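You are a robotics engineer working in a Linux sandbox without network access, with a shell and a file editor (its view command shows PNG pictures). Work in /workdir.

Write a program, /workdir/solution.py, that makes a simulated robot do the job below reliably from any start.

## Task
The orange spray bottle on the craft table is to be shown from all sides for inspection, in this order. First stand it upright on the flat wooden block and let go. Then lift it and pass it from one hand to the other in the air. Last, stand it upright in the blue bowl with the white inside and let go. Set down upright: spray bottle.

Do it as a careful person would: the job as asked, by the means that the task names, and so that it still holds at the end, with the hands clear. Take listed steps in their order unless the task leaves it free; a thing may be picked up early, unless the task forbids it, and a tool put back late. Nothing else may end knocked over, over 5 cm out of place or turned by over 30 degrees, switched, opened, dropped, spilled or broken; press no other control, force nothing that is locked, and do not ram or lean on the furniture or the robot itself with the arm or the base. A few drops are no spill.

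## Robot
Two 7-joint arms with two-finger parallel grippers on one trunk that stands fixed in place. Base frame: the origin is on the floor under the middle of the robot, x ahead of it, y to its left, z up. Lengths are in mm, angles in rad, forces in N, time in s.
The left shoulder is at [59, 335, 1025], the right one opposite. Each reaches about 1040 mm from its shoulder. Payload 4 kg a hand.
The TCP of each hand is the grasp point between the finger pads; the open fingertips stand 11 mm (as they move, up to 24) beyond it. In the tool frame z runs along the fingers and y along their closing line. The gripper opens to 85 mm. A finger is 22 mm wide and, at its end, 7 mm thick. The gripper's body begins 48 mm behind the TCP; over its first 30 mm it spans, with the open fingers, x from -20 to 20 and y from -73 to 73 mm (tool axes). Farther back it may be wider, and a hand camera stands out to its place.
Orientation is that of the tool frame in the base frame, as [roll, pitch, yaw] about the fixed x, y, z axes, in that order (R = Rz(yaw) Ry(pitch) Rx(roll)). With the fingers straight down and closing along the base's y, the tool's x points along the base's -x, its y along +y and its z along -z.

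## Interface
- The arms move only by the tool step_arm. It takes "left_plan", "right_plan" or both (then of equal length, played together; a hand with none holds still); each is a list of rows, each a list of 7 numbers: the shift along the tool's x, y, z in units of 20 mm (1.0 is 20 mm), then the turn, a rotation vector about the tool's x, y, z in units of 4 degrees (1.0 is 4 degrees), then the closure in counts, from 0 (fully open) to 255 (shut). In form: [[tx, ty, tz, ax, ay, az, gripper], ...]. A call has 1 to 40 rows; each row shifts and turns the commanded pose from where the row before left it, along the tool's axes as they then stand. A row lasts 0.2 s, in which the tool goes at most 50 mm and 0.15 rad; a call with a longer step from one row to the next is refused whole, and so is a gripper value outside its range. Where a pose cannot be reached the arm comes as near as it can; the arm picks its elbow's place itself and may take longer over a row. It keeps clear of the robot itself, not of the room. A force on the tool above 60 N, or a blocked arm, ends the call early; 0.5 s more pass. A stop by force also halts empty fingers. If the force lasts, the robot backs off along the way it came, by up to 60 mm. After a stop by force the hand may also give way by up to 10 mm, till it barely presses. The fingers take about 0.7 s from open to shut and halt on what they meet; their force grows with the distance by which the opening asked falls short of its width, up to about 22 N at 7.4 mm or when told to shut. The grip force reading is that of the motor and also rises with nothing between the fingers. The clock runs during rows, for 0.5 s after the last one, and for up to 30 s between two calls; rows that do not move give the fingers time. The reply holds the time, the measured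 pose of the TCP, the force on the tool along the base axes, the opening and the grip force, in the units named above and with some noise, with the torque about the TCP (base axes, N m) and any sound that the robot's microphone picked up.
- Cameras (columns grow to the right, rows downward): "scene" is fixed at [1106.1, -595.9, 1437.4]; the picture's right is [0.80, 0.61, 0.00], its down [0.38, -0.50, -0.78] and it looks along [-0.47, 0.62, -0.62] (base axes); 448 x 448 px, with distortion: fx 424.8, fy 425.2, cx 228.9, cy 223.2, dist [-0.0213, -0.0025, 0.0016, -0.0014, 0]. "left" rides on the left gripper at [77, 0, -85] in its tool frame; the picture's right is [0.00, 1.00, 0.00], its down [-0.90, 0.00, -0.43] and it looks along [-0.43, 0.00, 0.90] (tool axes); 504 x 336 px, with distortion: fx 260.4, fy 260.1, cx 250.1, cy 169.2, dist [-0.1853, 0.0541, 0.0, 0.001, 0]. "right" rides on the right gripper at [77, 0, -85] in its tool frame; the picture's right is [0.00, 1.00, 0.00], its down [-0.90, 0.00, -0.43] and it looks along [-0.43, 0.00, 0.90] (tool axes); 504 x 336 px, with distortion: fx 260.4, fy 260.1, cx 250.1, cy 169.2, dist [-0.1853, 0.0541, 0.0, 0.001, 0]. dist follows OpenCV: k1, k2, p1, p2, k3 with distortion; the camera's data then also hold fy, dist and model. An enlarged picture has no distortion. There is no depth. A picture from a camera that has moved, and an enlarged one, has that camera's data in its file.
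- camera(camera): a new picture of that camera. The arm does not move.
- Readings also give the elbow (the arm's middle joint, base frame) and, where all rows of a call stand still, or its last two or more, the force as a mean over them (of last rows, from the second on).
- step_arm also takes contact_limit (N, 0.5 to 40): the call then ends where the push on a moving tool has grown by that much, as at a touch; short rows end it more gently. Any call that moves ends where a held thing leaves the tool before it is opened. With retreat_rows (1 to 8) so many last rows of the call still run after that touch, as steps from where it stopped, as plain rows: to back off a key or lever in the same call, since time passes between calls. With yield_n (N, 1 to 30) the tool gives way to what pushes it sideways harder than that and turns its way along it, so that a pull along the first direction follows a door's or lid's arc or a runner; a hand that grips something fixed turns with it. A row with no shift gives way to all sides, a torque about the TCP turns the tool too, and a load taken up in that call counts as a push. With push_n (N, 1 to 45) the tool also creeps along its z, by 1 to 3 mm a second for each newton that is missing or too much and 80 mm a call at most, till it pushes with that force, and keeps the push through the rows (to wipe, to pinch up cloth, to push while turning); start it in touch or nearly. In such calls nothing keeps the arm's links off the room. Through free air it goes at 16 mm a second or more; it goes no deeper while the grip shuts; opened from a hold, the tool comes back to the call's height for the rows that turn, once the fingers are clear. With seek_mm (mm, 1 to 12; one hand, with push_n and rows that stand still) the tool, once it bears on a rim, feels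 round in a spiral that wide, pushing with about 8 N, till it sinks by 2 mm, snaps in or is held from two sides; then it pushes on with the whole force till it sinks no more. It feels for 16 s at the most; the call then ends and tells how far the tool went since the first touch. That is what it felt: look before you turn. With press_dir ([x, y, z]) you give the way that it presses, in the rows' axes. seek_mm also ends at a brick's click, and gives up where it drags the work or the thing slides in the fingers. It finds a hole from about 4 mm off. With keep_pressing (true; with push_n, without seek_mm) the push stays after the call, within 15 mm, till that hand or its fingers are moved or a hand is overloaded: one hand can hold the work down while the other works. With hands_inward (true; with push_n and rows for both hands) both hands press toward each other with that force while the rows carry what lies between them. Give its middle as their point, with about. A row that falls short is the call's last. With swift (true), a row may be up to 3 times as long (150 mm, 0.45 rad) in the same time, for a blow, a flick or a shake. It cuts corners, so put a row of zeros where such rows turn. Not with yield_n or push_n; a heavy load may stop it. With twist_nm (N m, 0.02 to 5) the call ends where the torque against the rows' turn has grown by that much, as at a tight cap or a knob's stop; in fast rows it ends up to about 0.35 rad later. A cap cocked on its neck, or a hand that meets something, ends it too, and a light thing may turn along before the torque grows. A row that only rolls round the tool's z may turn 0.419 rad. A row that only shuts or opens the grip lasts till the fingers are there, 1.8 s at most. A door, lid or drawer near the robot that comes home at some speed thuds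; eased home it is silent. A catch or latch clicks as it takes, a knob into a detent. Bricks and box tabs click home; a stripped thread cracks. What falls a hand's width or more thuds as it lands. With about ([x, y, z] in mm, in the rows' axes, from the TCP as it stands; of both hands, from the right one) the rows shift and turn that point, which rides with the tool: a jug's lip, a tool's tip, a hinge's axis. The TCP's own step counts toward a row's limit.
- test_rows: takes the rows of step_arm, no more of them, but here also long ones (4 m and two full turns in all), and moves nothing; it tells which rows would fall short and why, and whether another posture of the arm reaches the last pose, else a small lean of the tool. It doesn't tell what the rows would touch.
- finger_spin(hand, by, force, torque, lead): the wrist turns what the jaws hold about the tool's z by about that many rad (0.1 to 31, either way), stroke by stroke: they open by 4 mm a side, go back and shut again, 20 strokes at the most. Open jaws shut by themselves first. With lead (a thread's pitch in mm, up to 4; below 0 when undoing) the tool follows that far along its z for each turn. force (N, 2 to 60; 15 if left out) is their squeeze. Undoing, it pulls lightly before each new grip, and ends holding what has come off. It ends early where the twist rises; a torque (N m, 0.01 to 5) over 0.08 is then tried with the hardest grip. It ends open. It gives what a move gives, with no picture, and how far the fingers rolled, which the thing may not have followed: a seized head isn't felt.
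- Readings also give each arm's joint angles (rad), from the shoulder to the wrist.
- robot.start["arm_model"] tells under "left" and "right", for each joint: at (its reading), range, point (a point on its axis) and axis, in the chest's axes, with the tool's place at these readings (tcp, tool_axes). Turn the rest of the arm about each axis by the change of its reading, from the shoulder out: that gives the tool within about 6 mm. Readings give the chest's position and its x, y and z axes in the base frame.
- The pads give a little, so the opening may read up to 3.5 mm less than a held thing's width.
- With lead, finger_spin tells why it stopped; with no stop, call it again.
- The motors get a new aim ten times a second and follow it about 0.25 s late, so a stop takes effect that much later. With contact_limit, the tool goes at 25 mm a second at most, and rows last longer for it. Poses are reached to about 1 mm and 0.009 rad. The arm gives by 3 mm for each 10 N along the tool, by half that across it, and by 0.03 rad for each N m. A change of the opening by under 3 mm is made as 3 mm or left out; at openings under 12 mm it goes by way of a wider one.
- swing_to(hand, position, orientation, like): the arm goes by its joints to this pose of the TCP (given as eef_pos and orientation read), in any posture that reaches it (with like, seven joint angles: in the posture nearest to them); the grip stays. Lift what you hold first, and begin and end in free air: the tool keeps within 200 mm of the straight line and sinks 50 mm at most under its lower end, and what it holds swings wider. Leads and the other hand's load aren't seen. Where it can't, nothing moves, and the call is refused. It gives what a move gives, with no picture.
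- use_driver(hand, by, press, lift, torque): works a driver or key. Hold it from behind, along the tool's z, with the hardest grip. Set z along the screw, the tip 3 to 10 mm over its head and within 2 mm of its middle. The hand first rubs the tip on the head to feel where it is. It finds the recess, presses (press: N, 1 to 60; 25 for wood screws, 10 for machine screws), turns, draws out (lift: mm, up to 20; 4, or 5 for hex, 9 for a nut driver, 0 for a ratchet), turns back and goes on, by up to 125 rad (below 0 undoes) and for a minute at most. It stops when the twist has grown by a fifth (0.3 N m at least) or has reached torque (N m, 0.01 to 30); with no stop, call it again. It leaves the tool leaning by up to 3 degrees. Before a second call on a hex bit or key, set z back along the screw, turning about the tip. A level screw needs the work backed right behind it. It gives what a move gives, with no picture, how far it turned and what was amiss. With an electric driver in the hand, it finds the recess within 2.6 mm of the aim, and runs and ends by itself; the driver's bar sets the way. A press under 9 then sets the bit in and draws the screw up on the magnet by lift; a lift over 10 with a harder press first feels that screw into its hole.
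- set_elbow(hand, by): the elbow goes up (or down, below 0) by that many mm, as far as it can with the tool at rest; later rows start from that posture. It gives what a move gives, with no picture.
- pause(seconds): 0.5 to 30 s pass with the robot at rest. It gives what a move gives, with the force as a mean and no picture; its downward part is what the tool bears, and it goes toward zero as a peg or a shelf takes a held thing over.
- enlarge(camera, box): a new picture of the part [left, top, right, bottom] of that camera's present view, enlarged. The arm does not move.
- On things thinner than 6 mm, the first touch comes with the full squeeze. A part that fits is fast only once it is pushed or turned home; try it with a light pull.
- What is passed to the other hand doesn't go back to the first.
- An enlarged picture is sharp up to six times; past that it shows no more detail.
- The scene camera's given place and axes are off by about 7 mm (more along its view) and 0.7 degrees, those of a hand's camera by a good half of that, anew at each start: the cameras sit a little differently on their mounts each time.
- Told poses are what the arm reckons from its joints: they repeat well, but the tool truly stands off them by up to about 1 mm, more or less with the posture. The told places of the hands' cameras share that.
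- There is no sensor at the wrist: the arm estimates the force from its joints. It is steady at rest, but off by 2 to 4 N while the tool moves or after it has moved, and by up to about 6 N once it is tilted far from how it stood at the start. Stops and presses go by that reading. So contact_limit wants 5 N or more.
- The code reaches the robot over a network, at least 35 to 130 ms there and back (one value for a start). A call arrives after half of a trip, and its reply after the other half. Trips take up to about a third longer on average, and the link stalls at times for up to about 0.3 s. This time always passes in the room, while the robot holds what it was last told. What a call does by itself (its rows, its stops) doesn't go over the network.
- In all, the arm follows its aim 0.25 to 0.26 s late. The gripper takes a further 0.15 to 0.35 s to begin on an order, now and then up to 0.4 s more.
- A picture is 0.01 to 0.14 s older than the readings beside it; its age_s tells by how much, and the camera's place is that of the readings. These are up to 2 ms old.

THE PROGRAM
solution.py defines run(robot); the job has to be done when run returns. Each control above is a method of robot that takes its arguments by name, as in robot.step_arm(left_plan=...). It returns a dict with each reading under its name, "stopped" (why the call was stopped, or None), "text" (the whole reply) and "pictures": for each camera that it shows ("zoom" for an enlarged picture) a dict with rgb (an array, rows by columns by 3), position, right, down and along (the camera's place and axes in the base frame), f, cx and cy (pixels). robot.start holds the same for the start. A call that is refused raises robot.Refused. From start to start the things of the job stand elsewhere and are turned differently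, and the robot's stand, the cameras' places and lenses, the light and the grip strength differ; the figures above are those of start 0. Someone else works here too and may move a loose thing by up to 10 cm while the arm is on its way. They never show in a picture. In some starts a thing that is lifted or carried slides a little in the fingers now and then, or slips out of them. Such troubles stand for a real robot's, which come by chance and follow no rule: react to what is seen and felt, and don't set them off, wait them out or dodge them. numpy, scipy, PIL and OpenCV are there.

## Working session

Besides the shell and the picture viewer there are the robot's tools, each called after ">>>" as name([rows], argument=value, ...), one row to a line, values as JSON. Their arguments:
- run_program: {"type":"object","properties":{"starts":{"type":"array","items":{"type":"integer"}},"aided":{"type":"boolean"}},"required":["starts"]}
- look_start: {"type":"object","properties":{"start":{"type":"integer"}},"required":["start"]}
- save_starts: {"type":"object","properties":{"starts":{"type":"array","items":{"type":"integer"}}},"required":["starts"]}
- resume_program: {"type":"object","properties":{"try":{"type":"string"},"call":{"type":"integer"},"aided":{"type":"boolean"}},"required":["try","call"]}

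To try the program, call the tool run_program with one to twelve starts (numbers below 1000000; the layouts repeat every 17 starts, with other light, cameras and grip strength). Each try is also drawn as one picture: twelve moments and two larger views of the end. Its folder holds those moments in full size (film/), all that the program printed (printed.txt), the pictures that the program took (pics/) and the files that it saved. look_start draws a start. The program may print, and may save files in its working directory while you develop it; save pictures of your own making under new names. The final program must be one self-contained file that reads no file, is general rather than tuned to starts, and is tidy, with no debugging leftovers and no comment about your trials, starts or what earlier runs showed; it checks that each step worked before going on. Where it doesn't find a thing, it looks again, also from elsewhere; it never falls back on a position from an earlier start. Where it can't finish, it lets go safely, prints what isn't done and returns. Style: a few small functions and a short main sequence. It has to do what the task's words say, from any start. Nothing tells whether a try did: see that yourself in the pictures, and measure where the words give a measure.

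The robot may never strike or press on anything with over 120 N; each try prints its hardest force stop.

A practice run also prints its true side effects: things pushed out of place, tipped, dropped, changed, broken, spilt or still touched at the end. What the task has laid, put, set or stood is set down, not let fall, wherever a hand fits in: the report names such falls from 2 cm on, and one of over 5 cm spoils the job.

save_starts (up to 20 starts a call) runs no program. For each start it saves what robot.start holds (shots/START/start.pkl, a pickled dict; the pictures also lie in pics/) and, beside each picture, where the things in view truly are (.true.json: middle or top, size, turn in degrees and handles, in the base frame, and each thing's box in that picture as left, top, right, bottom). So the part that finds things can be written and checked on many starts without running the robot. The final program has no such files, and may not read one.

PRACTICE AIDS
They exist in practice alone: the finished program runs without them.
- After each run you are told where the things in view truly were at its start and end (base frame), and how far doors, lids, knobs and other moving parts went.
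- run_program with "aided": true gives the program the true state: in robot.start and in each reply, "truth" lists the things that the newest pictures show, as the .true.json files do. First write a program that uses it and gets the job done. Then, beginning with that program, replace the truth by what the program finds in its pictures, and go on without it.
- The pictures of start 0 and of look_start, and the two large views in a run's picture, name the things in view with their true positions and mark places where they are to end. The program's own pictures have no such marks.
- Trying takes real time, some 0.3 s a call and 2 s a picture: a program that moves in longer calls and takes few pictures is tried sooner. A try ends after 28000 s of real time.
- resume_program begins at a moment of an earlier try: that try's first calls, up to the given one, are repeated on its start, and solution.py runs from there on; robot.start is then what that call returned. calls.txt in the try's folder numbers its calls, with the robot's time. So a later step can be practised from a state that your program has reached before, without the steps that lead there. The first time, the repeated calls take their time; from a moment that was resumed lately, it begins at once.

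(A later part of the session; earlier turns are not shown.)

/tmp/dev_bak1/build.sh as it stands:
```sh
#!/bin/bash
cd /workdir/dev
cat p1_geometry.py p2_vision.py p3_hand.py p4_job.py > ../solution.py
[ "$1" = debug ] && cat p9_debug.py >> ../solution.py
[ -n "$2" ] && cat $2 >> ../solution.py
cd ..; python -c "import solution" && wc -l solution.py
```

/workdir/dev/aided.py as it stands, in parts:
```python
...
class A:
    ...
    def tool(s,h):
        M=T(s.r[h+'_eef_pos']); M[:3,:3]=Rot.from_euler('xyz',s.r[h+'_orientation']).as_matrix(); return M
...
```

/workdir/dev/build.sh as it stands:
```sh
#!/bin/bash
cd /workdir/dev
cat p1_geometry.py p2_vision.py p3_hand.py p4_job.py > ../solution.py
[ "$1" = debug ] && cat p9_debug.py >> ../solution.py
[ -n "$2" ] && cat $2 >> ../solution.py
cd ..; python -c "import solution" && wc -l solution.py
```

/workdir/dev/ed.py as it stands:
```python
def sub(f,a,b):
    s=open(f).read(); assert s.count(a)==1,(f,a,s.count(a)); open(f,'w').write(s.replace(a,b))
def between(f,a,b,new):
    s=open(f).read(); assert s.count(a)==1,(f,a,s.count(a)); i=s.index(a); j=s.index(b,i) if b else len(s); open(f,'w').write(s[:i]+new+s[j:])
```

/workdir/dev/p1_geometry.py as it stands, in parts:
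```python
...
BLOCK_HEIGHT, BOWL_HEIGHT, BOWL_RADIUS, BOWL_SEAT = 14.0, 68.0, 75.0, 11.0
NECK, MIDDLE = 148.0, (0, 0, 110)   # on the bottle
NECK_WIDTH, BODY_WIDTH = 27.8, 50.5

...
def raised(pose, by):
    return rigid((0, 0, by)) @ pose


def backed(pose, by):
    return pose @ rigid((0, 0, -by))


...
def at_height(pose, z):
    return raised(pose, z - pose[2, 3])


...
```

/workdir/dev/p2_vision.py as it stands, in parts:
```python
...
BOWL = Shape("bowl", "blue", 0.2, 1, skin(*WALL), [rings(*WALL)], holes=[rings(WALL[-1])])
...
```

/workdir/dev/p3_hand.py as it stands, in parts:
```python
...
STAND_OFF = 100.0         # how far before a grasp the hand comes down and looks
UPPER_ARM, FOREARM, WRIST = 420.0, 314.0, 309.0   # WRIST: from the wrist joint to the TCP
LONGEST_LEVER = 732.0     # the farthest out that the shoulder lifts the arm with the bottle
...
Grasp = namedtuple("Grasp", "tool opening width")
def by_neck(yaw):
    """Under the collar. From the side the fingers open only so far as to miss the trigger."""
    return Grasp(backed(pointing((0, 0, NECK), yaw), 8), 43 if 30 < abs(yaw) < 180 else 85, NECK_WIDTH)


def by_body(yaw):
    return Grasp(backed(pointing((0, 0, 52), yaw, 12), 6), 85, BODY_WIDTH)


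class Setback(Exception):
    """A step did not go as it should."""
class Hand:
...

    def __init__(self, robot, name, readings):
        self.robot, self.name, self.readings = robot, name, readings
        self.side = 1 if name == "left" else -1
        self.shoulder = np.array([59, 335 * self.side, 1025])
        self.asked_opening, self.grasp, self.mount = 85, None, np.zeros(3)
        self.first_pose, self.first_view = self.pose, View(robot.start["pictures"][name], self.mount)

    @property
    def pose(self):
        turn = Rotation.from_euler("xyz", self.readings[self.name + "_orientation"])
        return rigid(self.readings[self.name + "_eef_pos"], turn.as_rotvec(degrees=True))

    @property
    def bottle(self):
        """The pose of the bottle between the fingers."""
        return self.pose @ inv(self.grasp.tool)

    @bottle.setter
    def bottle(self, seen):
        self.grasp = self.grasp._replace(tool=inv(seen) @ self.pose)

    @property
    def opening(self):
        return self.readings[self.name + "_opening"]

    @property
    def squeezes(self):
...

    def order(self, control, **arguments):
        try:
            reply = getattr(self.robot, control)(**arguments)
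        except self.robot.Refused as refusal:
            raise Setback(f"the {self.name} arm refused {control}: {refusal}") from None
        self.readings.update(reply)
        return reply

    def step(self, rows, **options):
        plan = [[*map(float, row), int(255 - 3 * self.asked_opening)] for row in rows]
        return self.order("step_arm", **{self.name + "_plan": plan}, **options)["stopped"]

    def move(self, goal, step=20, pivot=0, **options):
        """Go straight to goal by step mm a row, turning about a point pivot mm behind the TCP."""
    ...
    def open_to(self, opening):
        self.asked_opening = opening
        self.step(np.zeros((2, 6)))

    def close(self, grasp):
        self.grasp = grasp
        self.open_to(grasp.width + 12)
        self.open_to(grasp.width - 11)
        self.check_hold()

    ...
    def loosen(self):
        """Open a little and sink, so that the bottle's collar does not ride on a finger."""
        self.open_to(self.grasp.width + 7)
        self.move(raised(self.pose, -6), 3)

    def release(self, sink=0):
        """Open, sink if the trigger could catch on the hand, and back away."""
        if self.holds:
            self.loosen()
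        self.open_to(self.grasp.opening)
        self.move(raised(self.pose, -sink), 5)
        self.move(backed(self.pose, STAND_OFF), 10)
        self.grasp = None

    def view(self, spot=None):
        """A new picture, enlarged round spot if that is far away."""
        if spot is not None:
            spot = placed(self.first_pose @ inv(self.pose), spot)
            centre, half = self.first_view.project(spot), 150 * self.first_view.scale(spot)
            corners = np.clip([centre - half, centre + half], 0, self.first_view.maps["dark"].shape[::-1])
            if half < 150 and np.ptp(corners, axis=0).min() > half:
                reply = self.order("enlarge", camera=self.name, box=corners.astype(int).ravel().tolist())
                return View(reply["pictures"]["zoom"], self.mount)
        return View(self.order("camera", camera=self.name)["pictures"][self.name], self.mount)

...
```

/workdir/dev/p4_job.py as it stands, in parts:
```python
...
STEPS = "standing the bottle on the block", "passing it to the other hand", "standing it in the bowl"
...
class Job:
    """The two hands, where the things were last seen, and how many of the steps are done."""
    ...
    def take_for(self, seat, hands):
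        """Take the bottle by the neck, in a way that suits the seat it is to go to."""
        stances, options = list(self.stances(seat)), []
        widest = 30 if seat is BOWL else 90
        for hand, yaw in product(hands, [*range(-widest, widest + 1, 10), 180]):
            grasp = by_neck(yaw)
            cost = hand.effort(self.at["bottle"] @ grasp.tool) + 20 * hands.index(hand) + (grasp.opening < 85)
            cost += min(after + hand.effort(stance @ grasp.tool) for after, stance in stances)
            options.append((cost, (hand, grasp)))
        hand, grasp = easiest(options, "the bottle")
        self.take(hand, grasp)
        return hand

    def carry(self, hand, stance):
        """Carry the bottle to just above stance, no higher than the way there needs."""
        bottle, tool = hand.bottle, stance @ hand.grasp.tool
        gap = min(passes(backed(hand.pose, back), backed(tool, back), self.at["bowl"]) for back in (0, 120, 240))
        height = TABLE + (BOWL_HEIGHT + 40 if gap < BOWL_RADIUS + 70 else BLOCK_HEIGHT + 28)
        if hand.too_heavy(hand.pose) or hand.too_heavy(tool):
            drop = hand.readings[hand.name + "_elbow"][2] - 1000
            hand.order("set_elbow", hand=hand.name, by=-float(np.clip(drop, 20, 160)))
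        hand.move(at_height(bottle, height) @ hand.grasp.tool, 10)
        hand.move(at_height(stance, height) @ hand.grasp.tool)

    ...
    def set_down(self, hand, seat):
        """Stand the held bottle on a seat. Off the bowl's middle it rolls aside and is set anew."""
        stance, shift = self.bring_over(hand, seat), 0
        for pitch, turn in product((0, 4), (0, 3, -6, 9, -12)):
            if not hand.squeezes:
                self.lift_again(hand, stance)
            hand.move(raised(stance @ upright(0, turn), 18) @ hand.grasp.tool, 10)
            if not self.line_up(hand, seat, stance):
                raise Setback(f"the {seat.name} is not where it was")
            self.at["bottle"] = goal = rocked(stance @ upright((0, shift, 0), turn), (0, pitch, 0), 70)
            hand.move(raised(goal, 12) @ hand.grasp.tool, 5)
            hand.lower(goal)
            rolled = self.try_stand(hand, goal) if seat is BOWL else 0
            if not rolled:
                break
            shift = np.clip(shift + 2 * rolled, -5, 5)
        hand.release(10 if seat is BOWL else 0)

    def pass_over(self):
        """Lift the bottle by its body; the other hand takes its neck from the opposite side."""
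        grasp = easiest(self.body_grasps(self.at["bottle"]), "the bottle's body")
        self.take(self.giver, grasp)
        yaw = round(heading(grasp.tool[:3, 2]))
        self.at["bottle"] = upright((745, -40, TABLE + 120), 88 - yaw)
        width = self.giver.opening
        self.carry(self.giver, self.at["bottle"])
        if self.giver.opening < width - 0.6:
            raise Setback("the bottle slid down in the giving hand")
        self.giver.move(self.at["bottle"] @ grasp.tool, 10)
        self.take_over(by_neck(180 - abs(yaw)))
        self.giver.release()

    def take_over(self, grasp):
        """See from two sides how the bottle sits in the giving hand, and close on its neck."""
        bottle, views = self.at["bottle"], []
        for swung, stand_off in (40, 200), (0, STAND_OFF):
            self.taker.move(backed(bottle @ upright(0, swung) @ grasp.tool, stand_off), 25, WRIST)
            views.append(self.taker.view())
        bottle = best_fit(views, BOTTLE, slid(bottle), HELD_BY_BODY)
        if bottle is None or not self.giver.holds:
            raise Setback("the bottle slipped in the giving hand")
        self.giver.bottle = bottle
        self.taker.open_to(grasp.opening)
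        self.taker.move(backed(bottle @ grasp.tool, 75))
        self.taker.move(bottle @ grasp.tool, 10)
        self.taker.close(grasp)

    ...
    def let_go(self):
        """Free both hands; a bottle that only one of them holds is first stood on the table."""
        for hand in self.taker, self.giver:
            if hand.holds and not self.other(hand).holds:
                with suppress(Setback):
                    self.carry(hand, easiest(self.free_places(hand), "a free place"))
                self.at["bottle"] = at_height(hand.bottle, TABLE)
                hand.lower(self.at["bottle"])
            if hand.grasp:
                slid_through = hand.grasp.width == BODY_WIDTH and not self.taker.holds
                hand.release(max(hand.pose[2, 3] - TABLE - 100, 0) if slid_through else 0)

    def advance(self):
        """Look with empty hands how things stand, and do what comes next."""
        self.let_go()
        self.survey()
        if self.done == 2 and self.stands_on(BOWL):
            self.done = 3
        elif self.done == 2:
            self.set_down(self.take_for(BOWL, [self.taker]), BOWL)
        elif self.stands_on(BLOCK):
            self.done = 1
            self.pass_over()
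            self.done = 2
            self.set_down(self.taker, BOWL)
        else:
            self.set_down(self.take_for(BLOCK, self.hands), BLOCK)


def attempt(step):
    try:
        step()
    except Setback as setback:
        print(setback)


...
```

>>> run_program(starts=[203,209], aided=true)

```text
start 203: the program ran to its end; ended at 212 s after 117 calls; force stops 0; side effects: none; picture: runs/025_start203/film.png
truly, at the start (base frame, mm): small spray bottle middle [855.0, -1.0, 872.0], turned 132.0 degrees; wooden base middle [885.0, -215.0, 767.0], turned -156.0 degrees; cereal bowl middle [822.0, 295.0, 794.0], turned 116.0 degrees
truly, at the end (base frame, mm): small spray bottle middle [814.0, 298.0, 883.0], turned -11.0 degrees; wooden base middle [885.0, -215.0, 767.0], turned -156.0 degrees; cereal bowl middle [822.0, 295.0, 794.0], turned 116.0 degrees; small spray bottle trigger middle [784.0, 304.0, 951.0], turned to -0.0 degrees (shut 0.0, open 20.0)
truly, parts that move: small spray bottle trigger turns from 0 (shut) to 20 (open) degrees: -0 at the start, -0 to -0 on the way, -0 at the end; stapler top turns from -9 (shut) to -140 (open) degrees: -8.8 at the start, -8.8 to -8.8 on the way, -8.8 at the end; staple magazine turns from -7 (shut) to 2 (open) degrees: -6.6 at the start, -6.6 to -6.6 on the way, -6.6 at the end

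start 209: the program ran to its end; ended at 214 s after 118 calls; force stops 0; side effects: none; picture: runs/025_start209/film.png
truly, at the start (base frame, mm): small spray bottle middle [899.0, 58.0, 872.0], turned 13.0 degrees; wooden base middle [801.0, -283.0, 767.0], turned -126.0 degrees; cereal bowl middle [878.0, 373.0, 794.0], turned 32.0 degrees
truly, at the end (base frame, mm): small spray bottle middle [887.0, 368.0, 883.0], turned 167.0 degrees; wooden base middle [801.0, -283.0, 767.0], turned -126.0 degrees; cereal bowl middle [878.0, 373.0, 794.0], turned 32.0 degrees; small spray bottle trigger middle [918.0, 360.0, 950.0], turned to -0.0 degrees (shut 0.0, open 20.0)
truly, parts that move: small spray bottle trigger turns from 0 (shut) to 20 (open) degrees: -0 at the start, -0 to -0 on the way, -0 at the end; stapler top turns from -9 (shut) to -140 (open) degrees: -8.8 at the start, -8.8 to -8.8 on the way, -8.8 at the end; staple magazine turns from -7 (shut) to 2 (open) degrees: -6.6 at the start, -6.6 to -6.6 on the way, -6.6 at the end
```

```bash
cd /workdir; for s in 203 209; do echo == $s; grep -E 'pass_over/(take/close|carry|move)' runs/025_start$s/printed.txt | sed -E 's/el \[[^]]*\] q \[[^]]*\]//' | cut -c1-150; done
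echo; for d in runs/02[0-3]_start*; do echo -n "$(basename $d) "; grep -E 'pass_over/(take/(close/)?close|carry|move)' $d/printed.txt | sed -E 's/.* op ([0-9.]+) .*/\1/' | tr '\n' ' '; echo; done
```

```text
== 203
52 pass_over/take/close/open_to/step r 101.2 [ 880. -218.  827.] op 63.1 F [-2.  1. -0.]  B [896.0, -217.0, 886.0] -175.0 0  
53 pass_over/take/close/open_to/step r 102.9 [ 881. -218.  827.] op 50.9 F [-2.  1. -0.]  B [896.0, -216.0, 886.0] -175.0 0  
54 pass_over/carry/move/step r 104.1 [ 880. -218.  854.] op 50.9 F [-2.  2. -5.]  B [895.0, -216.0, 914.0] -175.0 0  
55 pass_over/carry/move/step r 109.0 [745. -46. 856.] op 50.9 F [ 0.  1. -5.]  B [744.0, -31.0, 916.0] -90.0 1  
56 pass_over/move/step r 111.3 [745. -46. 932.] op 50.9 F [ 1.  2. -4.]  B [745.0, -31.0, 992.0] -91.0 0  
== 209
53 pass_over/take/close/open_to/step r 108.5 [ 794. -287.  828.] op 63.2 F [-1. -0.  2.]  B [793.0, -288.0, 886.0] 24.0 0  
54 pass_over/take/close/open_to/step r 109.9 [ 794. -287.  828.] op 50.8 F [-1. -1.  2.]  B [793.0, -287.0, 886.0] 24.0 0  
55 pass_over/carry/move/step r 111.8 [ 794. -287.  856.] op 50.8 F [-0. -2. -4.]  B [793.0, -288.0, 915.0] 24.0 0  
56 pass_over/carry/move/step r 115.6 [745. -46. 855.] op 50.8 F [ 2.  1. -4.]  B [746.0, -49.0, 907.0] 88.0 0  
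57 pass_over/move/step r 117.7 [744. -45. 933.] op 50.8 F [ 0. -1. -4.]  B [744.0, -48.0, 985.0] 88.0 0  

020_start104 63.2 51.2 51.2 51.2 51.2 51.2 
020_start106 63.2 50.8 50.8 50.8 50.8 
020_start116 63.4 50.8 50.8 50.8 50.8 
020_start117 63.3 50.8 50.0 50.0 40.2 62.6 50.8 50.8 50.8 50.8 
020_start118 63.3 50.7 50.7 50.7 50.7 
020_start119 62.9 50.7 50.7 50.7 50.7 
020_start120 63.2 50.7 50.7 50.7 50.7 
020_start121 63.1 50.8 50.8 50.8 50.8 50.8 
020_start122 63.2 50.8 50.8 50.8 50.8 
020_start123 63.2 51.2 51.2 51.2 51.2 
020_start124 63.2 50.8 50.8 50.8 50.8 
020_start13 63.2 50.8 50.8 47.9 47.9 
021_start125 63.2 50.8 50.8 50.8 50.8 
021_start126 62.7 50.8 50.8 50.5 50.5 
021_start127 62.8 50.7 50.7 50.7 50.7 
021_start128 63.1 51.3 51.3 51.3 51.3 
021_start129 62.7 50.9 50.9 50.9 50.9 
021_start130 63.2 50.8 50.8 50.8 50.8 
021_start131 62.9 50.8 50.8 50.8 50.8 
021_start132 63.1 50.9 50.9 50.9 50.9 
021_start133 63.4 50.8 50.8 50.8 50.8 
021_start134 63.2 50.8 50.8 50.4 50.4 
022_start136 63.2 51.1 51.1 51.1 51.1 
022_start137 63.2 50.7 50.0 50.0 50.0 
022_start138 63.1 50.8 50.8 50.8 50.8 50.8 63.1 50.8 50.8 50.8 50.8 50.8 
022_start139 62.8 51.2 51.2 51.2 51.2 63.2 50.8 50.8 50.8 50.8 
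022_start140 62.9 50.7 50.7 50.7 50.7 63.3 50.7 50.7 50.7 50.7 
022_start141 63.1 50.8 50.8 48.9 40.5 
022_start142 63.1 50.8 50.8 50.8 50.8 
022_start143 63.4 50.8 50.8 50.8 50.8 
022_start146 62.9 50.7 50.7 50.7 50.7 
022_start147 62.6 50.8 50.8 50.8 50.8 
023_start117 62.6 50.8 50.8 50.8 50.8 
023_start136 63.2 50.8 50.8 50.8 50.8 
023_start137 63.2 50.7 50.7 50.7 50.7 63.2 51.3 51.3 51.3 51.3 
023_start139 62.8 51.2 51.2 51.2 51.2 
023_start141 62.9 50.8 50.0 50.0 63.1 50.8 50.8 49.1 63.1 51.2 50.8 51.9 51.9 
023_start143 63.4 50.8 50.8 50.8 50.8 63.4 50.8 50.5 50.8 50.5 
023_start144 63.2 50.8 50.8 50.8 50.8 
023_start145 63.2 50.8 50.8 50.8 50.3 
```

```bash
cd /workdir; cat > solution.py <<'EOF'
def run(robot):
    s = robot.start
    r = robot.camera(camera="right")
    b = [t for t in r.get("truth", []) if t["name"] == "small spray bottle"]
    print(s["t"], s["right_eef_pos"], "op", s["right_opening"], "grip", s["right_grip_force"], [(t["centre"], t["yaw"], t.get("tilt")) for t in b])
EOF
awk '{printf "%s:%s:%s ", $1,$2,substr($4,1,2)} NR%16==0{print ""}' runs/024_start203/calls.txt | sed -n 7,19p
```

```text
97:184.0:st 98:188.7:st 99:189.5:st 100:189.7:ca 101:189.9:ca 102:191.3:en 103:191.5:en 104:196.2:st 105:198.0:st 106:198.2:en 107:198.3:en 108:202.2:st 109:202.3:ca 110:202.5:en 111:204.1:st 112:206.4:st 
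113:208.0:st 114:209.7:st 115:211.0:st 116:214.9:st 117:215.9:st 118:218.6:st 119:221.3:st 120:222.7:st 121:224.3:st 122:225.6:st 123:227.2:st 124:230.1:st 125:232.3:st 126:236.0:st 127:236.8:st 128:237.0:ca 
129:237.1:ca 130:238.7:en 131:238.9:en 132:243.3:st 133:244.4:st 134:244.6:en 135:244.7:en 136:247.9:st 137:248.1:ca 138:248.2:en 139:249.9:st 140:252.2:st 141:254.2:st 142:255.7:st 143:257.6:st 144:260.6:st 
145:266.1:st 146:268.0:st 147:268.2:en 148:269.2:st 149:269.3:en 150:270.3:st 151:272.8:st 152:274.2:st 153:275.6:st 154:277.4:st 155:280.1:st 156:282.0:st 157:286.0:st 158:287.2:st 159:291.9:st 160:292.7:st 
161:292.9:ca 162:293.1:ca 163:294.7:en 164:294.9:en 165:299.8:st 166:301.6:st 167:301.8:en 168:301.9:en 169:305.6:st 170:305.8:ca 171:306.0:en 172:307.5:st 173:309.8:st 174:311.5:st 175:313.1:st 176:314.4:st 
177:319.0:st 178:322.7:st 179:324.9:st 180:326.4:st 181:328.6:st 182:329.9:st 183:331.5:st 184:334.4:st 185:336.7:st 186:340.4:st 187:340.6:ca 188:340.7:ca 189:342.4:en 190:342.6:en 191:347.4:st 192:348.4:st 
193:348.6:en 194:348.8:en 195:351.9:st 196:352.1:ca 197:352.2:en 198:353.8:st 199:356.0:st 200:358.3:st 201:359.8:st 202:361.4:st 203:365.1:st 204:370.5:st 205:372.5:st 206:372.6:en 207:373.6:st 208:373.7:en 
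209:374.6:st 210:377.1:st 211:378.6:st 212:380.6:st 213:382.6:st 214:385.5:st 215:387.3:st 216:391.9:st 217:393.2:st 218:398.0:st 219:398.2:ca 220:398.3:ca 221:399.9:en 222:400.0:en 223:404.7:st 224:405.8:st 
225:405.9:en 226:406.1:en 227:409.8:st 228:410.0:ca 229:410.1:en 230:411.7:st 231:414.0:st 232:415.4:st 233:416.9:st 234:418.2:st 235:422.1:st 236:423.0:st 237:425.8:st 238:427.3:st 239:429.1:st 240:430.4:st 
241:432.1:st 242:434.7:st 243:436.9:st 244:440.6:st 245:440.8:ca 246:440.9:ca 247:442.5:en 248:442.8:en 249:447.4:st 250:448.2:st 251:449.3:st 252:449.4:en 253:449.6:en 254:452.7:st 255:453.1:ca 256:453.2:en 
257:454.8:st 258:457.0:st 259:459.1:st 260:460.8:st 261:462.4:st 262:466.0:st 263:470.7:st 264:472.0:st 265:472.1:en 266:473.1:st 267:473.2:en 268:474.4:st 269:476.9:st 270:478.3:st 271:480.3:st 272:482.2:st 
273:485.0:st 274:486.9:st 275:491.5:st 276:494.4:sw 277:495.7:st 278:501.1:st 279:501.2:ca 280:501.4:ca 281:502.8:en 282:503.1:en 283:507.6:st 284:509.4:st 285:509.7:en 286:509.9:en 287:513.6:st 288:513.8:ca 
289:513.9:en 290:515.5:st 291:517.7:st 292:519.4:st 293:520.8:st 294:522.1:st 295:526.8:st 296:527.7:st 297:530.4:st 298:532.0:st 299:534.6:st 300:535.9:st 301:537.5:st 302:540.2:st 
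```

>>> resume_program(try="024_start203", call=55, aided=true)

```text
start 203: the program ran to its end; ended at 109 s after 1 calls; force stops 0; side effects: spray is still touched; picture: runs/026_start203/film.png
truly, at the start (base frame, mm): small spray bottle middle [855.0, -1.0, 872.0], turned 132.0 degrees; wooden base middle [885.0, -215.0, 767.0], turned -156.0 degrees; cereal bowl middle [822.0, 295.0, 794.0], turned 116.0 degrees
truly, at the end (base frame, mm): small spray bottle middle [895.0, -213.0, 886.0], turned -168.0 degrees; wooden base middle [885.0, -215.0, 767.0], turned -156.0 degrees; cereal bowl middle [822.0, 295.0, 794.0], turned 116.0 degrees; paper beak middle [985.0, -265.0, 761.0], its own corners [[974.0, -251.0, 761.0], [981.0, -282.0, 761.0], [996.0, -279.0, 761.0], [989.0, -248.0, 761.0]], 100% lying open; small spray bottle trigger middle [925.0, -207.0, 954.0], turned to -0.0 degrees (shut 0.0, open 20.0); paper tail middle [990.0, -350.0, 761.0], its own corners [[982.0, -321.0, 761.0], [977.0, -369.0, 762.0], [984.0, -372.0, 762.0], [1018.0, -338.0, 761.0]], 100% lying open; stapler top middle [1094.0, -240.0, 795.0], turned to -8.8 degrees (shut -9.0, open -140.0); stapler middle [1103.0, -241.0, 769.0], turned 172.0 degrees; staple magazine middle [1108.0, -242.0, 775.0], turned to -6.6 degrees (shut -7.0, open 2.0); paper wing middle [1070.0, -375.0, 761.0], its own corners [[1049.0, -361.0, 761.0], [1078.0, -402.0, 762.0], [1081.0, -401.0, 762.0], [1077.0, -350.0, 761.0]], 100% lying open; pencil middle [1129.0, -88.0, 764.0], turned 128.0 degrees; paper wing middle [1140.0, -385.0, 761.0], its own corners [[1115.0, -378.0, 761.0], [1156.0, -408.0, 762.0], [1158.0, -406.0, 762.0], [1139.0, -360.0, 761.0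]], 100% lying open; paper foot middle [1091.0, -470.0, 761.0], its own corners [[1077.0, -465.0, 761.0], [1081.0, -481.0, 760.0], [1109.0, -483.0, 761.0], [1100.0, -450.0, 762.0]], 100% lying open; glue bottle middle [1136.0, 1.0, 772.0], turned -107.0 degrees; paper offcut middle [976.0, -553.0, 761.0], its own corners [[953.0, -533.0, 762.0], [987.0, -582.0, 761.0], [1007.0, -568.0, 761.0], [973.0, -519.0, 762.0]], 100% lying open; glue nozzle middle [1177.0, -12.0, 772.0], turned -107.0 degrees
truly, parts that move: small spray bottle trigger turns from 0 (shut) to 20 (open) degrees: -0 at the start, -0 to -0 on the way, -0 at the end; stapler top turns from -9 (shut) to -140 (open) degrees: -8.8 at the start, -8.8 to -8.8 on the way, -8.8 at the end; staple magazine turns from -7 (shut) to 2 (open) degrees: -6.6 at the start, -6.6 to -6.6 on the way, -6.6 at the end
108.3 [880.6, -216.7, 827.7] op 50.9 grip 37.8 [([895.0, -213.0, 886.0], -168.0, 0)]
```

>>> resume_program(try="024_start203", call=57, aided=true)

```text
start 203: the program ran to its end; ended at 114 s after 1 calls; force stops 0; side effects: spray is still touched; picture: runs/027_start203/film.png
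truly, at the start (base frame, mm): small spray bottle middle [855.0, -1.0, 872.0], turned 132.0 degrees; wooden base middle [885.0, -215.0, 767.0], turned -156.0 degrees; cereal bowl middle [822.0, 295.0, 794.0], turned 116.0 degrees
truly, at the end (base frame, mm): small spray bottle middle [746.0, -32.0, 909.0], turned -93.0 degrees; wooden base middle [885.0, -215.0, 767.0], turned -156.0 degrees; cereal bowl middle [822.0, 295.0, 794.0], turned 116.0 degrees; small spray bottle trigger middle [747.0, -1.0, 977.0], turned to -0.0 degrees (shut 0.0, open 20.0); paper beak middle [985.0, -265.0, 761.0], its own corners [[974.0, -251.0, 761.0], [981.0, -282.0, 761.0], [996.0, -279.0, 761.0], [989.0, -248.0, 761.0]], 100% lying open; small paper ring middle [1091.0, 133.0, 781.0], its own corners [[1097.0, 105.0, 762.0], [1084.0, 107.0, 760.0], [1089.0, 161.0, 760.0], [1102.0, 160.0, 762.0]], 34% lying open; paper tail middle [990.0, -350.0, 761.0], its own corners [[982.0, -321.0, 761.0], [977.0, -369.0, 762.0], [984.0, -372.0, 762.0], [1018.0, -338.0, 761.0]], 100% lying open; glue bottle middle [1136.0, 1.0, 772.0], turned -107.0 degrees; pencil middle [1129.0, -88.0, 764.0], turned 128.0 degrees; stapler top middle [1094.0, -240.0, 795.0], turned to -8.8 degrees (shut -9.0, open -140.0); stapler middle [1103.0, -241.0, 769.0], turned 172.0 degrees; staple magazine middle [1108.0, -242.0, 775.0], turned to -6.6 degrees (shut -7.0, open 2.0); large paper ring middle [1144.0, 130.0, 786.0], its own corners [[1149.0, 101.0, 762.0], [1136.0, 102.0, 760.0], [1142.0, 158.0, 760.0], [1156.0, 157.0, 762.0]], 33% lying open
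truly, parts that move: small spray bottle trigger turns from 0 (shut) to 20 (open) degrees: -0 at the start, -0 to -0 on the way, -0 at the end; stapler top turns from -9 (shut) to -140 (open) degrees: -8.8 at the start, -8.8 to -8.8 on the way, -8.8 at the end; staple magazine turns from -7 (shut) to 2 (open) degrees: -6.6 at the start, -6.6 to -6.6 on the way, -6.6 at the end
114.0 [745.7, -46.5, 854.7] op 50.9 grip 38.1 [([746.0, -32.0, 909.0], -93.0, 0)]
```

```bash
cd /workdir; cat > solution.py <<'EOF'
def run(robot):
    s = robot.start
    print(s["t"], s["right_eef_pos"], "op", s["right_opening"], "grip", s["right_grip_force"])
EOF
```

```text
(no output)
```

>>> resume_program(try="024_start203", call=57)

```text
start 203: the program ran to its end; ended at 114 s after 0 calls; force stops 0; side effects: spray is still touched; picture: runs/028_start203/film.png
truly, at the start (base frame, mm): small spray bottle middle [855.0, -1.0, 872.0], turned 132.0 degrees; wooden base middle [885.0, -215.0, 767.0], turned -156.0 degrees; cereal bowl middle [822.0, 295.0, 794.0], turned 116.0 degrees
truly, at the end (base frame, mm): small spray bottle middle [747.0, -32.0, 909.0], turned -93.0 degrees; wooden base middle [885.0, -215.0, 767.0], turned -156.0 degrees; cereal bowl middle [822.0, 295.0, 794.0], turned 116.0 degrees; small spray bottle trigger middle [748.0, -1.0, 977.0], turned to -0.0 degrees (shut 0.0, open 20.0); paper beak middle [985.0, -265.0, 761.0], its own corners [[974.0, -251.0, 761.0], [981.0, -282.0, 761.0], [996.0, -279.0, 761.0], [989.0, -248.0, 761.0]], 100% lying open; small paper ring middle [1091.0, 133.0, 781.0], its own corners [[1097.0, 105.0, 762.0], [1084.0, 107.0, 760.0], [1089.0, 161.0, 760.0], [1102.0, 160.0, 762.0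]], 34% lying open; paper tail middle [990.0, -350.0, 761.0], its own corners [[982.0, -321.0, 761.0], [977.0, -369.0, 762.0], [984.0, -372.0, 762.0], [1018.0, -338.0, 761.0]], 100% lying open; glue bottle middle [1136.0, 1.0, 772.0], turned -107.0 degrees; pencil middle [1129.0, -88.0, 764.0], turned 128.0 degrees; stapler top middle [1094.0, -240.0, 795.0], turned to -8.8 degrees (shut -9.0, open -140.0); stapler middle [1103.0, -241.0, 769.0], turned 172.0 degrees; staple magazine middle [1108.0, -242.0, 775.0], turned to -6.6 degrees (shut -7.0, open 2.0); large paper ring middle [1144.0, 130.0, 786.0], its own corners [[1149.0, 101.0, 762.0], [1136.0, 102.0, 760.0], [1142.0, 158.0, 760.0], [1156.0, 157.0, 762.0]], 33% lying open
truly, parts that move: small spray bottle trigger turns from 0 (shut) to 20 (open) degrees: -0 at the start, -0 to -0 on the way, -0 at the end; stapler top turns from -9 (shut) to -140 (open) degrees: -8.8 at the start, -8.8 to -8.8 on the way, -8.8 at the end; staple magazine turns from -7 (shut) to 2 (open) degrees: -6.6 at the start, -6.6 to -6.6 on the way, -6.6 at the end
114.0 [745.9, -46.8, 855.0] op 50.9 grip 38.1
```

```bash
cd /workdir; ls runs/024_start203/film runs/028_start203/film; python3 -c "
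from PIL import Image
import glob
a=sorted(glob.glob('runs/024_start203/film/*'));b=sorted(glob.glob('runs/028_start203/film/*'))
print([Image.open(x).size for x in a[:2]+b[-2:]])"
```

```text
runs/024_start203/film:
00_0s.png
01_38s.png
02_64s.png
03_86s.png
04_114s.png
05_147s.png
06_189s.png
07_243s.png
08_306s.png
09_360s.png
10_453s.png
11_540s.png

runs/028_start203/film:
00_107s.png
01_107s.png
02_107s.png
03_114s.png
04_114s.png
05_114s.png
06_114s.png
07_114s.png
08_114s.png
09_114s.png
10_114s.png
11_114s.png
[(640, 400), (640, 400), (640, 400), (640, 400)]
```

```bash
cd /workdir; python3 -c "
from PIL import Image
a=Image.open('runs/024_start203/film/04_114s.png').crop((280,140,440,300)).resize((560,560),Image.LANCZOS)
b=Image.open('runs/028_start203/film/11_114s.png').crop((280,140,440,300)).resize((560,560),Image.LANCZOS)
c=Image.new('RGB',(1120,560)); c.paste(a,(0,0)); c.paste(b,(560,0)); c.save('/tmp/cmp.png')"
```

```text
(no output)
```

View /tmp/cmp.png

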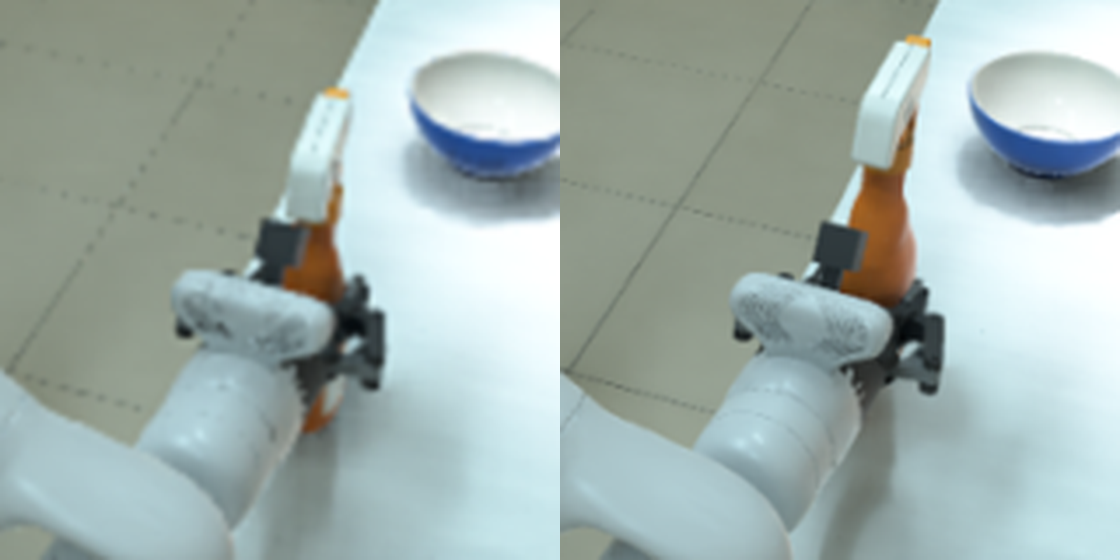

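```bash
cd /workdir; cat dev/ed.py; cat dev/sum.sh; grep -hE 'set_down/(bring_over/carry|lower|move)' runs/02[0-5]_start*/printed.txt | sed -E 's/.* op ([0-9.]+) .*/\1/' | sort -n | uniq -c | awk '{printf "%s:%s ", $2,$1}'; echo; grep -E 'pass_over/(take/close|carry|move)' runs/020_start13/printed.txt runs/022_start141/printed.txt runs/021_start134/printed.txt runs/023_start141/printed.txt -h | sed -E 's/el \[[^]]*\] q \[[^]]*\]//' | cut -c1-140
```

```text
def sub(f,a,b):
    s=open(f).read(); assert s.count(a)==1,(f,a,s.count(a)); open(f,'w').write(s.replace(a,b))
def between(f,a,b,new):
    s=open(f).read(); assert s.count(a)==1,(f,a,s.count(a)); i=s.index(a); j=s.index(b,i) if b else len(s); open(f,'w').write(s[:i]+new+s[j:])
#!/bin/bash
# brief of a run
for d in $(ls -d /workdir/runs/$1_* | sort -V); do echo "$(basename $d): $(grep -hE '!!|END|Not done|Error' $d/printed.txt | sed 's/  */ /g' | cut -c1-110 | uniq -c | sed 's/^ *1 //;s/^ *//' | head -14 | tr '\n' ';')"; done
27.5:15 27.6:12 27.7:4 27.9:48 28.0:74 28.1:116 28.3:28 28.4:59 28.5:7 28.6:10 28.7:13 28.8:18 28.9:10 29.0:1 29.1:9 29.2:8 29.6:9 30.0:5 30.4:8 30.8:5 31.2:4 32.3:8 32.4:5 32.6:1 32.8:1 62.0:1 62.3:1 62.4:2 
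50 pass_over/take/close/open_to/step r 87.5 [ 718. -325.  827.] op 63.2 F [3. 2. 4.]  B [729.0, -313.0, 886.0] -131.0 0  
51 pass_over/take/close/open_to/step r 88.9 [ 718. -325.  827.] op 50.8 F [3. 2. 4.]  B [729.0, -312.0, 886.0] -131.0 0  
52 pass_over/carry/move/step r 90.1 [ 717. -325.  853.] op 50.8 F [ 3.  3. -2.]  B [728.0, -312.0, 913.0] -131.0 0  
53 pass_over/carry/move/step r 93.7 [744. -46. 856.] op 47.9 F [2. 2. 6.]  B [744.0, -52.0, 872.0] -91.0 0  
54 pass_over/move/step r 95.9 [746. -46. 931.] op 47.9 F [ 0.  2. -2.]  B [745.0, -52.0, 948.0] -92.0 0  
54 pass_over/take/close/close/open_to/step r 103.2 [ 796. -283.  828.] op 63.1 F [-2. -2. -2.]  B [793.0, -284.0, 886.0] 30.0 0  
55 pass_over/take/close/close/open_to/step r 104.8 [ 796. -283.  828.] op 50.8 F [-2. -1. -2.]  B [794.0, -284.0, 886.0] 30.0 0  
56 pass_over/carry/move/step r 106.0 [ 796. -284.  855.] op 50.8 F [ 0. -2. -7.]  B [793.0, -285.0, 913.0] 30.0 0  
57 pass_over/carry/move/step r 109.5 [745. -45. 857.] op 48.9 F [-1. -6. -1.]  B [745.0, -64.0, 872.0] 94.0 0  
58 pass_over/move/step r 111.5 [745. -46. 898.] op 40.5 F [ 1. -4. -5.]  B [744.0, -72.0, 875.0] 92.0 5 STOP stopped in row 5 (right hand): 
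78 pass_over/take/close/open_to/step r 145.0 [ 822. -268.  828.] op 63.2 F [-2. -2. -1.]  B [820.0, -269.0, 886.0] 20.0 0  
79 pass_over/take/close/open_to/step r 146.7 [ 822. -268.  828.] op 50.8 F [-2. -2. -1.]  B [820.0, -269.0, 886.0] 19.0 0  
80 pass_over/carry/move/step r 148.0 [ 822. -269.  852.] op 50.8 F [-2. -3. -6.]  B [820.0, -270.0, 911.0] 19.0 0  
81 pass_over/carry/move/step r 152.9 [745. -45. 854.] op 50.4 F [-1. -1. -7.]  B [745.0, -49.0, 903.0] 88.0 0  
82 pass_over/move/step r 155.1 [745. -46. 933.] op 50.4 F [-0. -1. -6.]  B [745.0, -50.0, 981.0] 88.0 1  
54 pass_over/take/close/close/open_to/step r 104.6 [ 794. -283.  827.] op 62.9 F [-1. -2. -1.]  B [792.0, -285.0, 886.0] 22.0 0  
55 pass_over/take/close/close/open_to/step r 106.2 [ 794. -283.  827.] op 50.8 F [-1. -2. -1.]  B [792.0, -284.0, 886.0] 23.0 0  
56 pass_over/carry/move/step r 107.3 [ 794. -283.  855.] op 50.0 F [-1. -0. -1.]  B [790.0, -285.0, 886.0] 25.0 0  
57 pass_over/carry/move/step r 111.8 [746. -46. 855.] op 50.0 F [ 1. -4. -4.]  B [745.0, -50.0, 886.0] 88.0 0  
113 pass_over/take/close/close/open_to/step r 200.7 [ 795. -284.  828.] op 63.1 F [-1. -2. -1.]  B [793.0, -285.0, 886.0] 23.0 0  
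114 pass_over/take/close/close/open_to/step r 202.1 [ 795. -284.  828.] op 50.8 F [-1. -2. -1.]  B [793.0, -285.0, 886.0] 23.0 0  
115 pass_over/carry/move/step r 203.3 [ 794. -283.  855.] op 50.8 F [ 0. -3. -8.]  B [792.0, -284.0, 913.0] 23.0 0  
116 pass_over/carry/move/step r 207.0 [746. -47. 858.] op 49.1 F [ 2. -6.  1.]  B [746.0, -59.0, 872.0] 95.0 0  
173 pass_over/take/close/close/open_to/step r 293.7 [ 791. -280.  828.] op 63.1 F [-1. -1. -2.]  B [789.0, -281.0, 886.0] 23.0 0  
174 pass_over/take/close/close/open_to/step r 295.1 [ 791. -280.  828.] op 51.2 F [-1. -2. -2.]  B [789.0, -281.0, 886.0] 24.0 0  
175 pass_over/carry/move/step r 296.2 [ 791. -280.  855.] op 50.8 F [ 0. -1. -8.]  B [789.0, -282.0, 909.0] 26.0 1  
176 pass_over/carry/move/step r 300.0 [745. -45. 854.] op 51.9 F [ 1. -4. -8.]  B [739.0, -48.0, 883.0] 90.0 9  
177 pass_over/move/step r 302.1 [745. -47. 934.] op 51.9 F [ 0. -4. -8.]  B [739.0, -49.0, 962.0] 90.0 9  
```

```bash
cd /workdir/dev; mkdir -p v1; cp p*.py v1/; cat > /tmp/e.py <<'EOF'
import sys; sys.path.insert(0,'/workdir/dev')
from ed import *
g,h,j='p1_geometry.py','p3_hand.py','p4_job.py'
sub(g,'''NECK, MIDDLE = 148.0, (0, 0, 110)   # on the bottle
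''','''NECK, SHOULDER, MIDDLE = 148.0, 86.0, (0, 0, 110)   # on the bottle
''')
sub(h,'''UPPER_ARM, FOREARM''','''WIDE, TIGHT = 85, 17      # openings; TIGHT still grips if the bottle slides down to its neck
UPPER_ARM, FOREARM''')
sub(h,'43 if 30 < abs(yaw) < 180 else 85, NECK_WIDTH)','43 if 30 < abs(yaw) < 180 else WIDE, NECK_WIDTH)')
sub(h,'6), 85, BODY_WIDTH)','6), WIDE, BODY_WIDTH)')
sub(h,'self.mount = 85, None','self.mount = WIDE, None')
between(h,'''    @property
    def squeezes''','    def order','''    @property
    def holds(self):
        return self.asked_opening == TIGHT and self.opening > TIGHT + 4

    def check_hold(self):
        """The opening tells if the bottle is gone, or where on its taper the fingers now are."""
        if self.asked_opening == TIGHT and not -2.5 < self.opening - self.grasp.width < 6:
            height = np.interp(self.opening, (NECK_WIDTH, BODY_WIDTH), (NECK, SHOULDER))
            self.grasp = Grasp(at_height(self.grasp.tool, height), self.grasp.opening, self.opening)
            raise Setback(f"the {self.name} hand has no proper hold of the bottle")

''')
sub(h,'self.open_to(grasp.width - 11)','self.open_to(TIGHT)')
between(h,'    def release','    def view','''    def release(self):
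        """Open, sink clear of the trigger if the fingers are wide enough for it, and back away."""
        if self.holds:
            self.loosen()
        self.open_to(self.grasp.opening)
        if self.grasp.opening == WIDE and self.grasp.tool[2, 3] > SHOULDER:
            self.move(raised(self.pose, -15), 5)
        self.move(backed(self.pose, STAND_OFF), 10)
        self.grasp = None

''')
sub(j,'(grasp.opening < 85)','(grasp.opening < WIDE)')
sub(j,'BLOCK_HEIGHT + 28)','BLOCK_HEIGHT + 20)')
sub(j,'if not hand.squeezes:','if not hand.holds:')
sub(j,'hand.release(10 if seat is BOWL else 0)','hand.release()')
sub(j,'''TABLE + 120), 88 - yaw)
        width = self.giver.opening
''','''TABLE + 95), 88 - yaw)
''')
sub(j,'''        if self.giver.opening < width - 0.6:
            raise Setback("the bottle slid down in the giving hand")
''','')
sub(j,'''        if bottle is None or not self.giver.holds:
''','''        self.giver.check_hold()
        if bottle is None:
''')
between(j,'''                slid_through =''','''
    def advance''','''                hand.release()
''')
between(j,'def attempt(step):',None,'''def attempt(step, times=1):
    """Try a step until it goes through without a setback; tells if it did."""
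    for _ in range(times):
        try:
            step()
            return True
        except Setback as setback:
            print(setback)
    return False


def run(robot):
    job = Job(robot)
    for hand in job.hands:
        attempt(hand.calibrate)
    for _ in range(16):
        if job.done == len(STEPS) or not attempt(job.advance, times=5):
            break
    if job.done < len(STEPS):
        attempt(job.let_go, times=2)
        print("Not done:", ", ".join(STEPS[job.done:]))
''')
EOF
python3 /tmp/e.py && grep -n 'squeezes' p*.py x*.py; cd ..; dev/build.sh debug; python3 -m pyflakes solution.py 2>&1 | head -5
```

```text
887 solution.py
python3.13: No module named pyflakes
```

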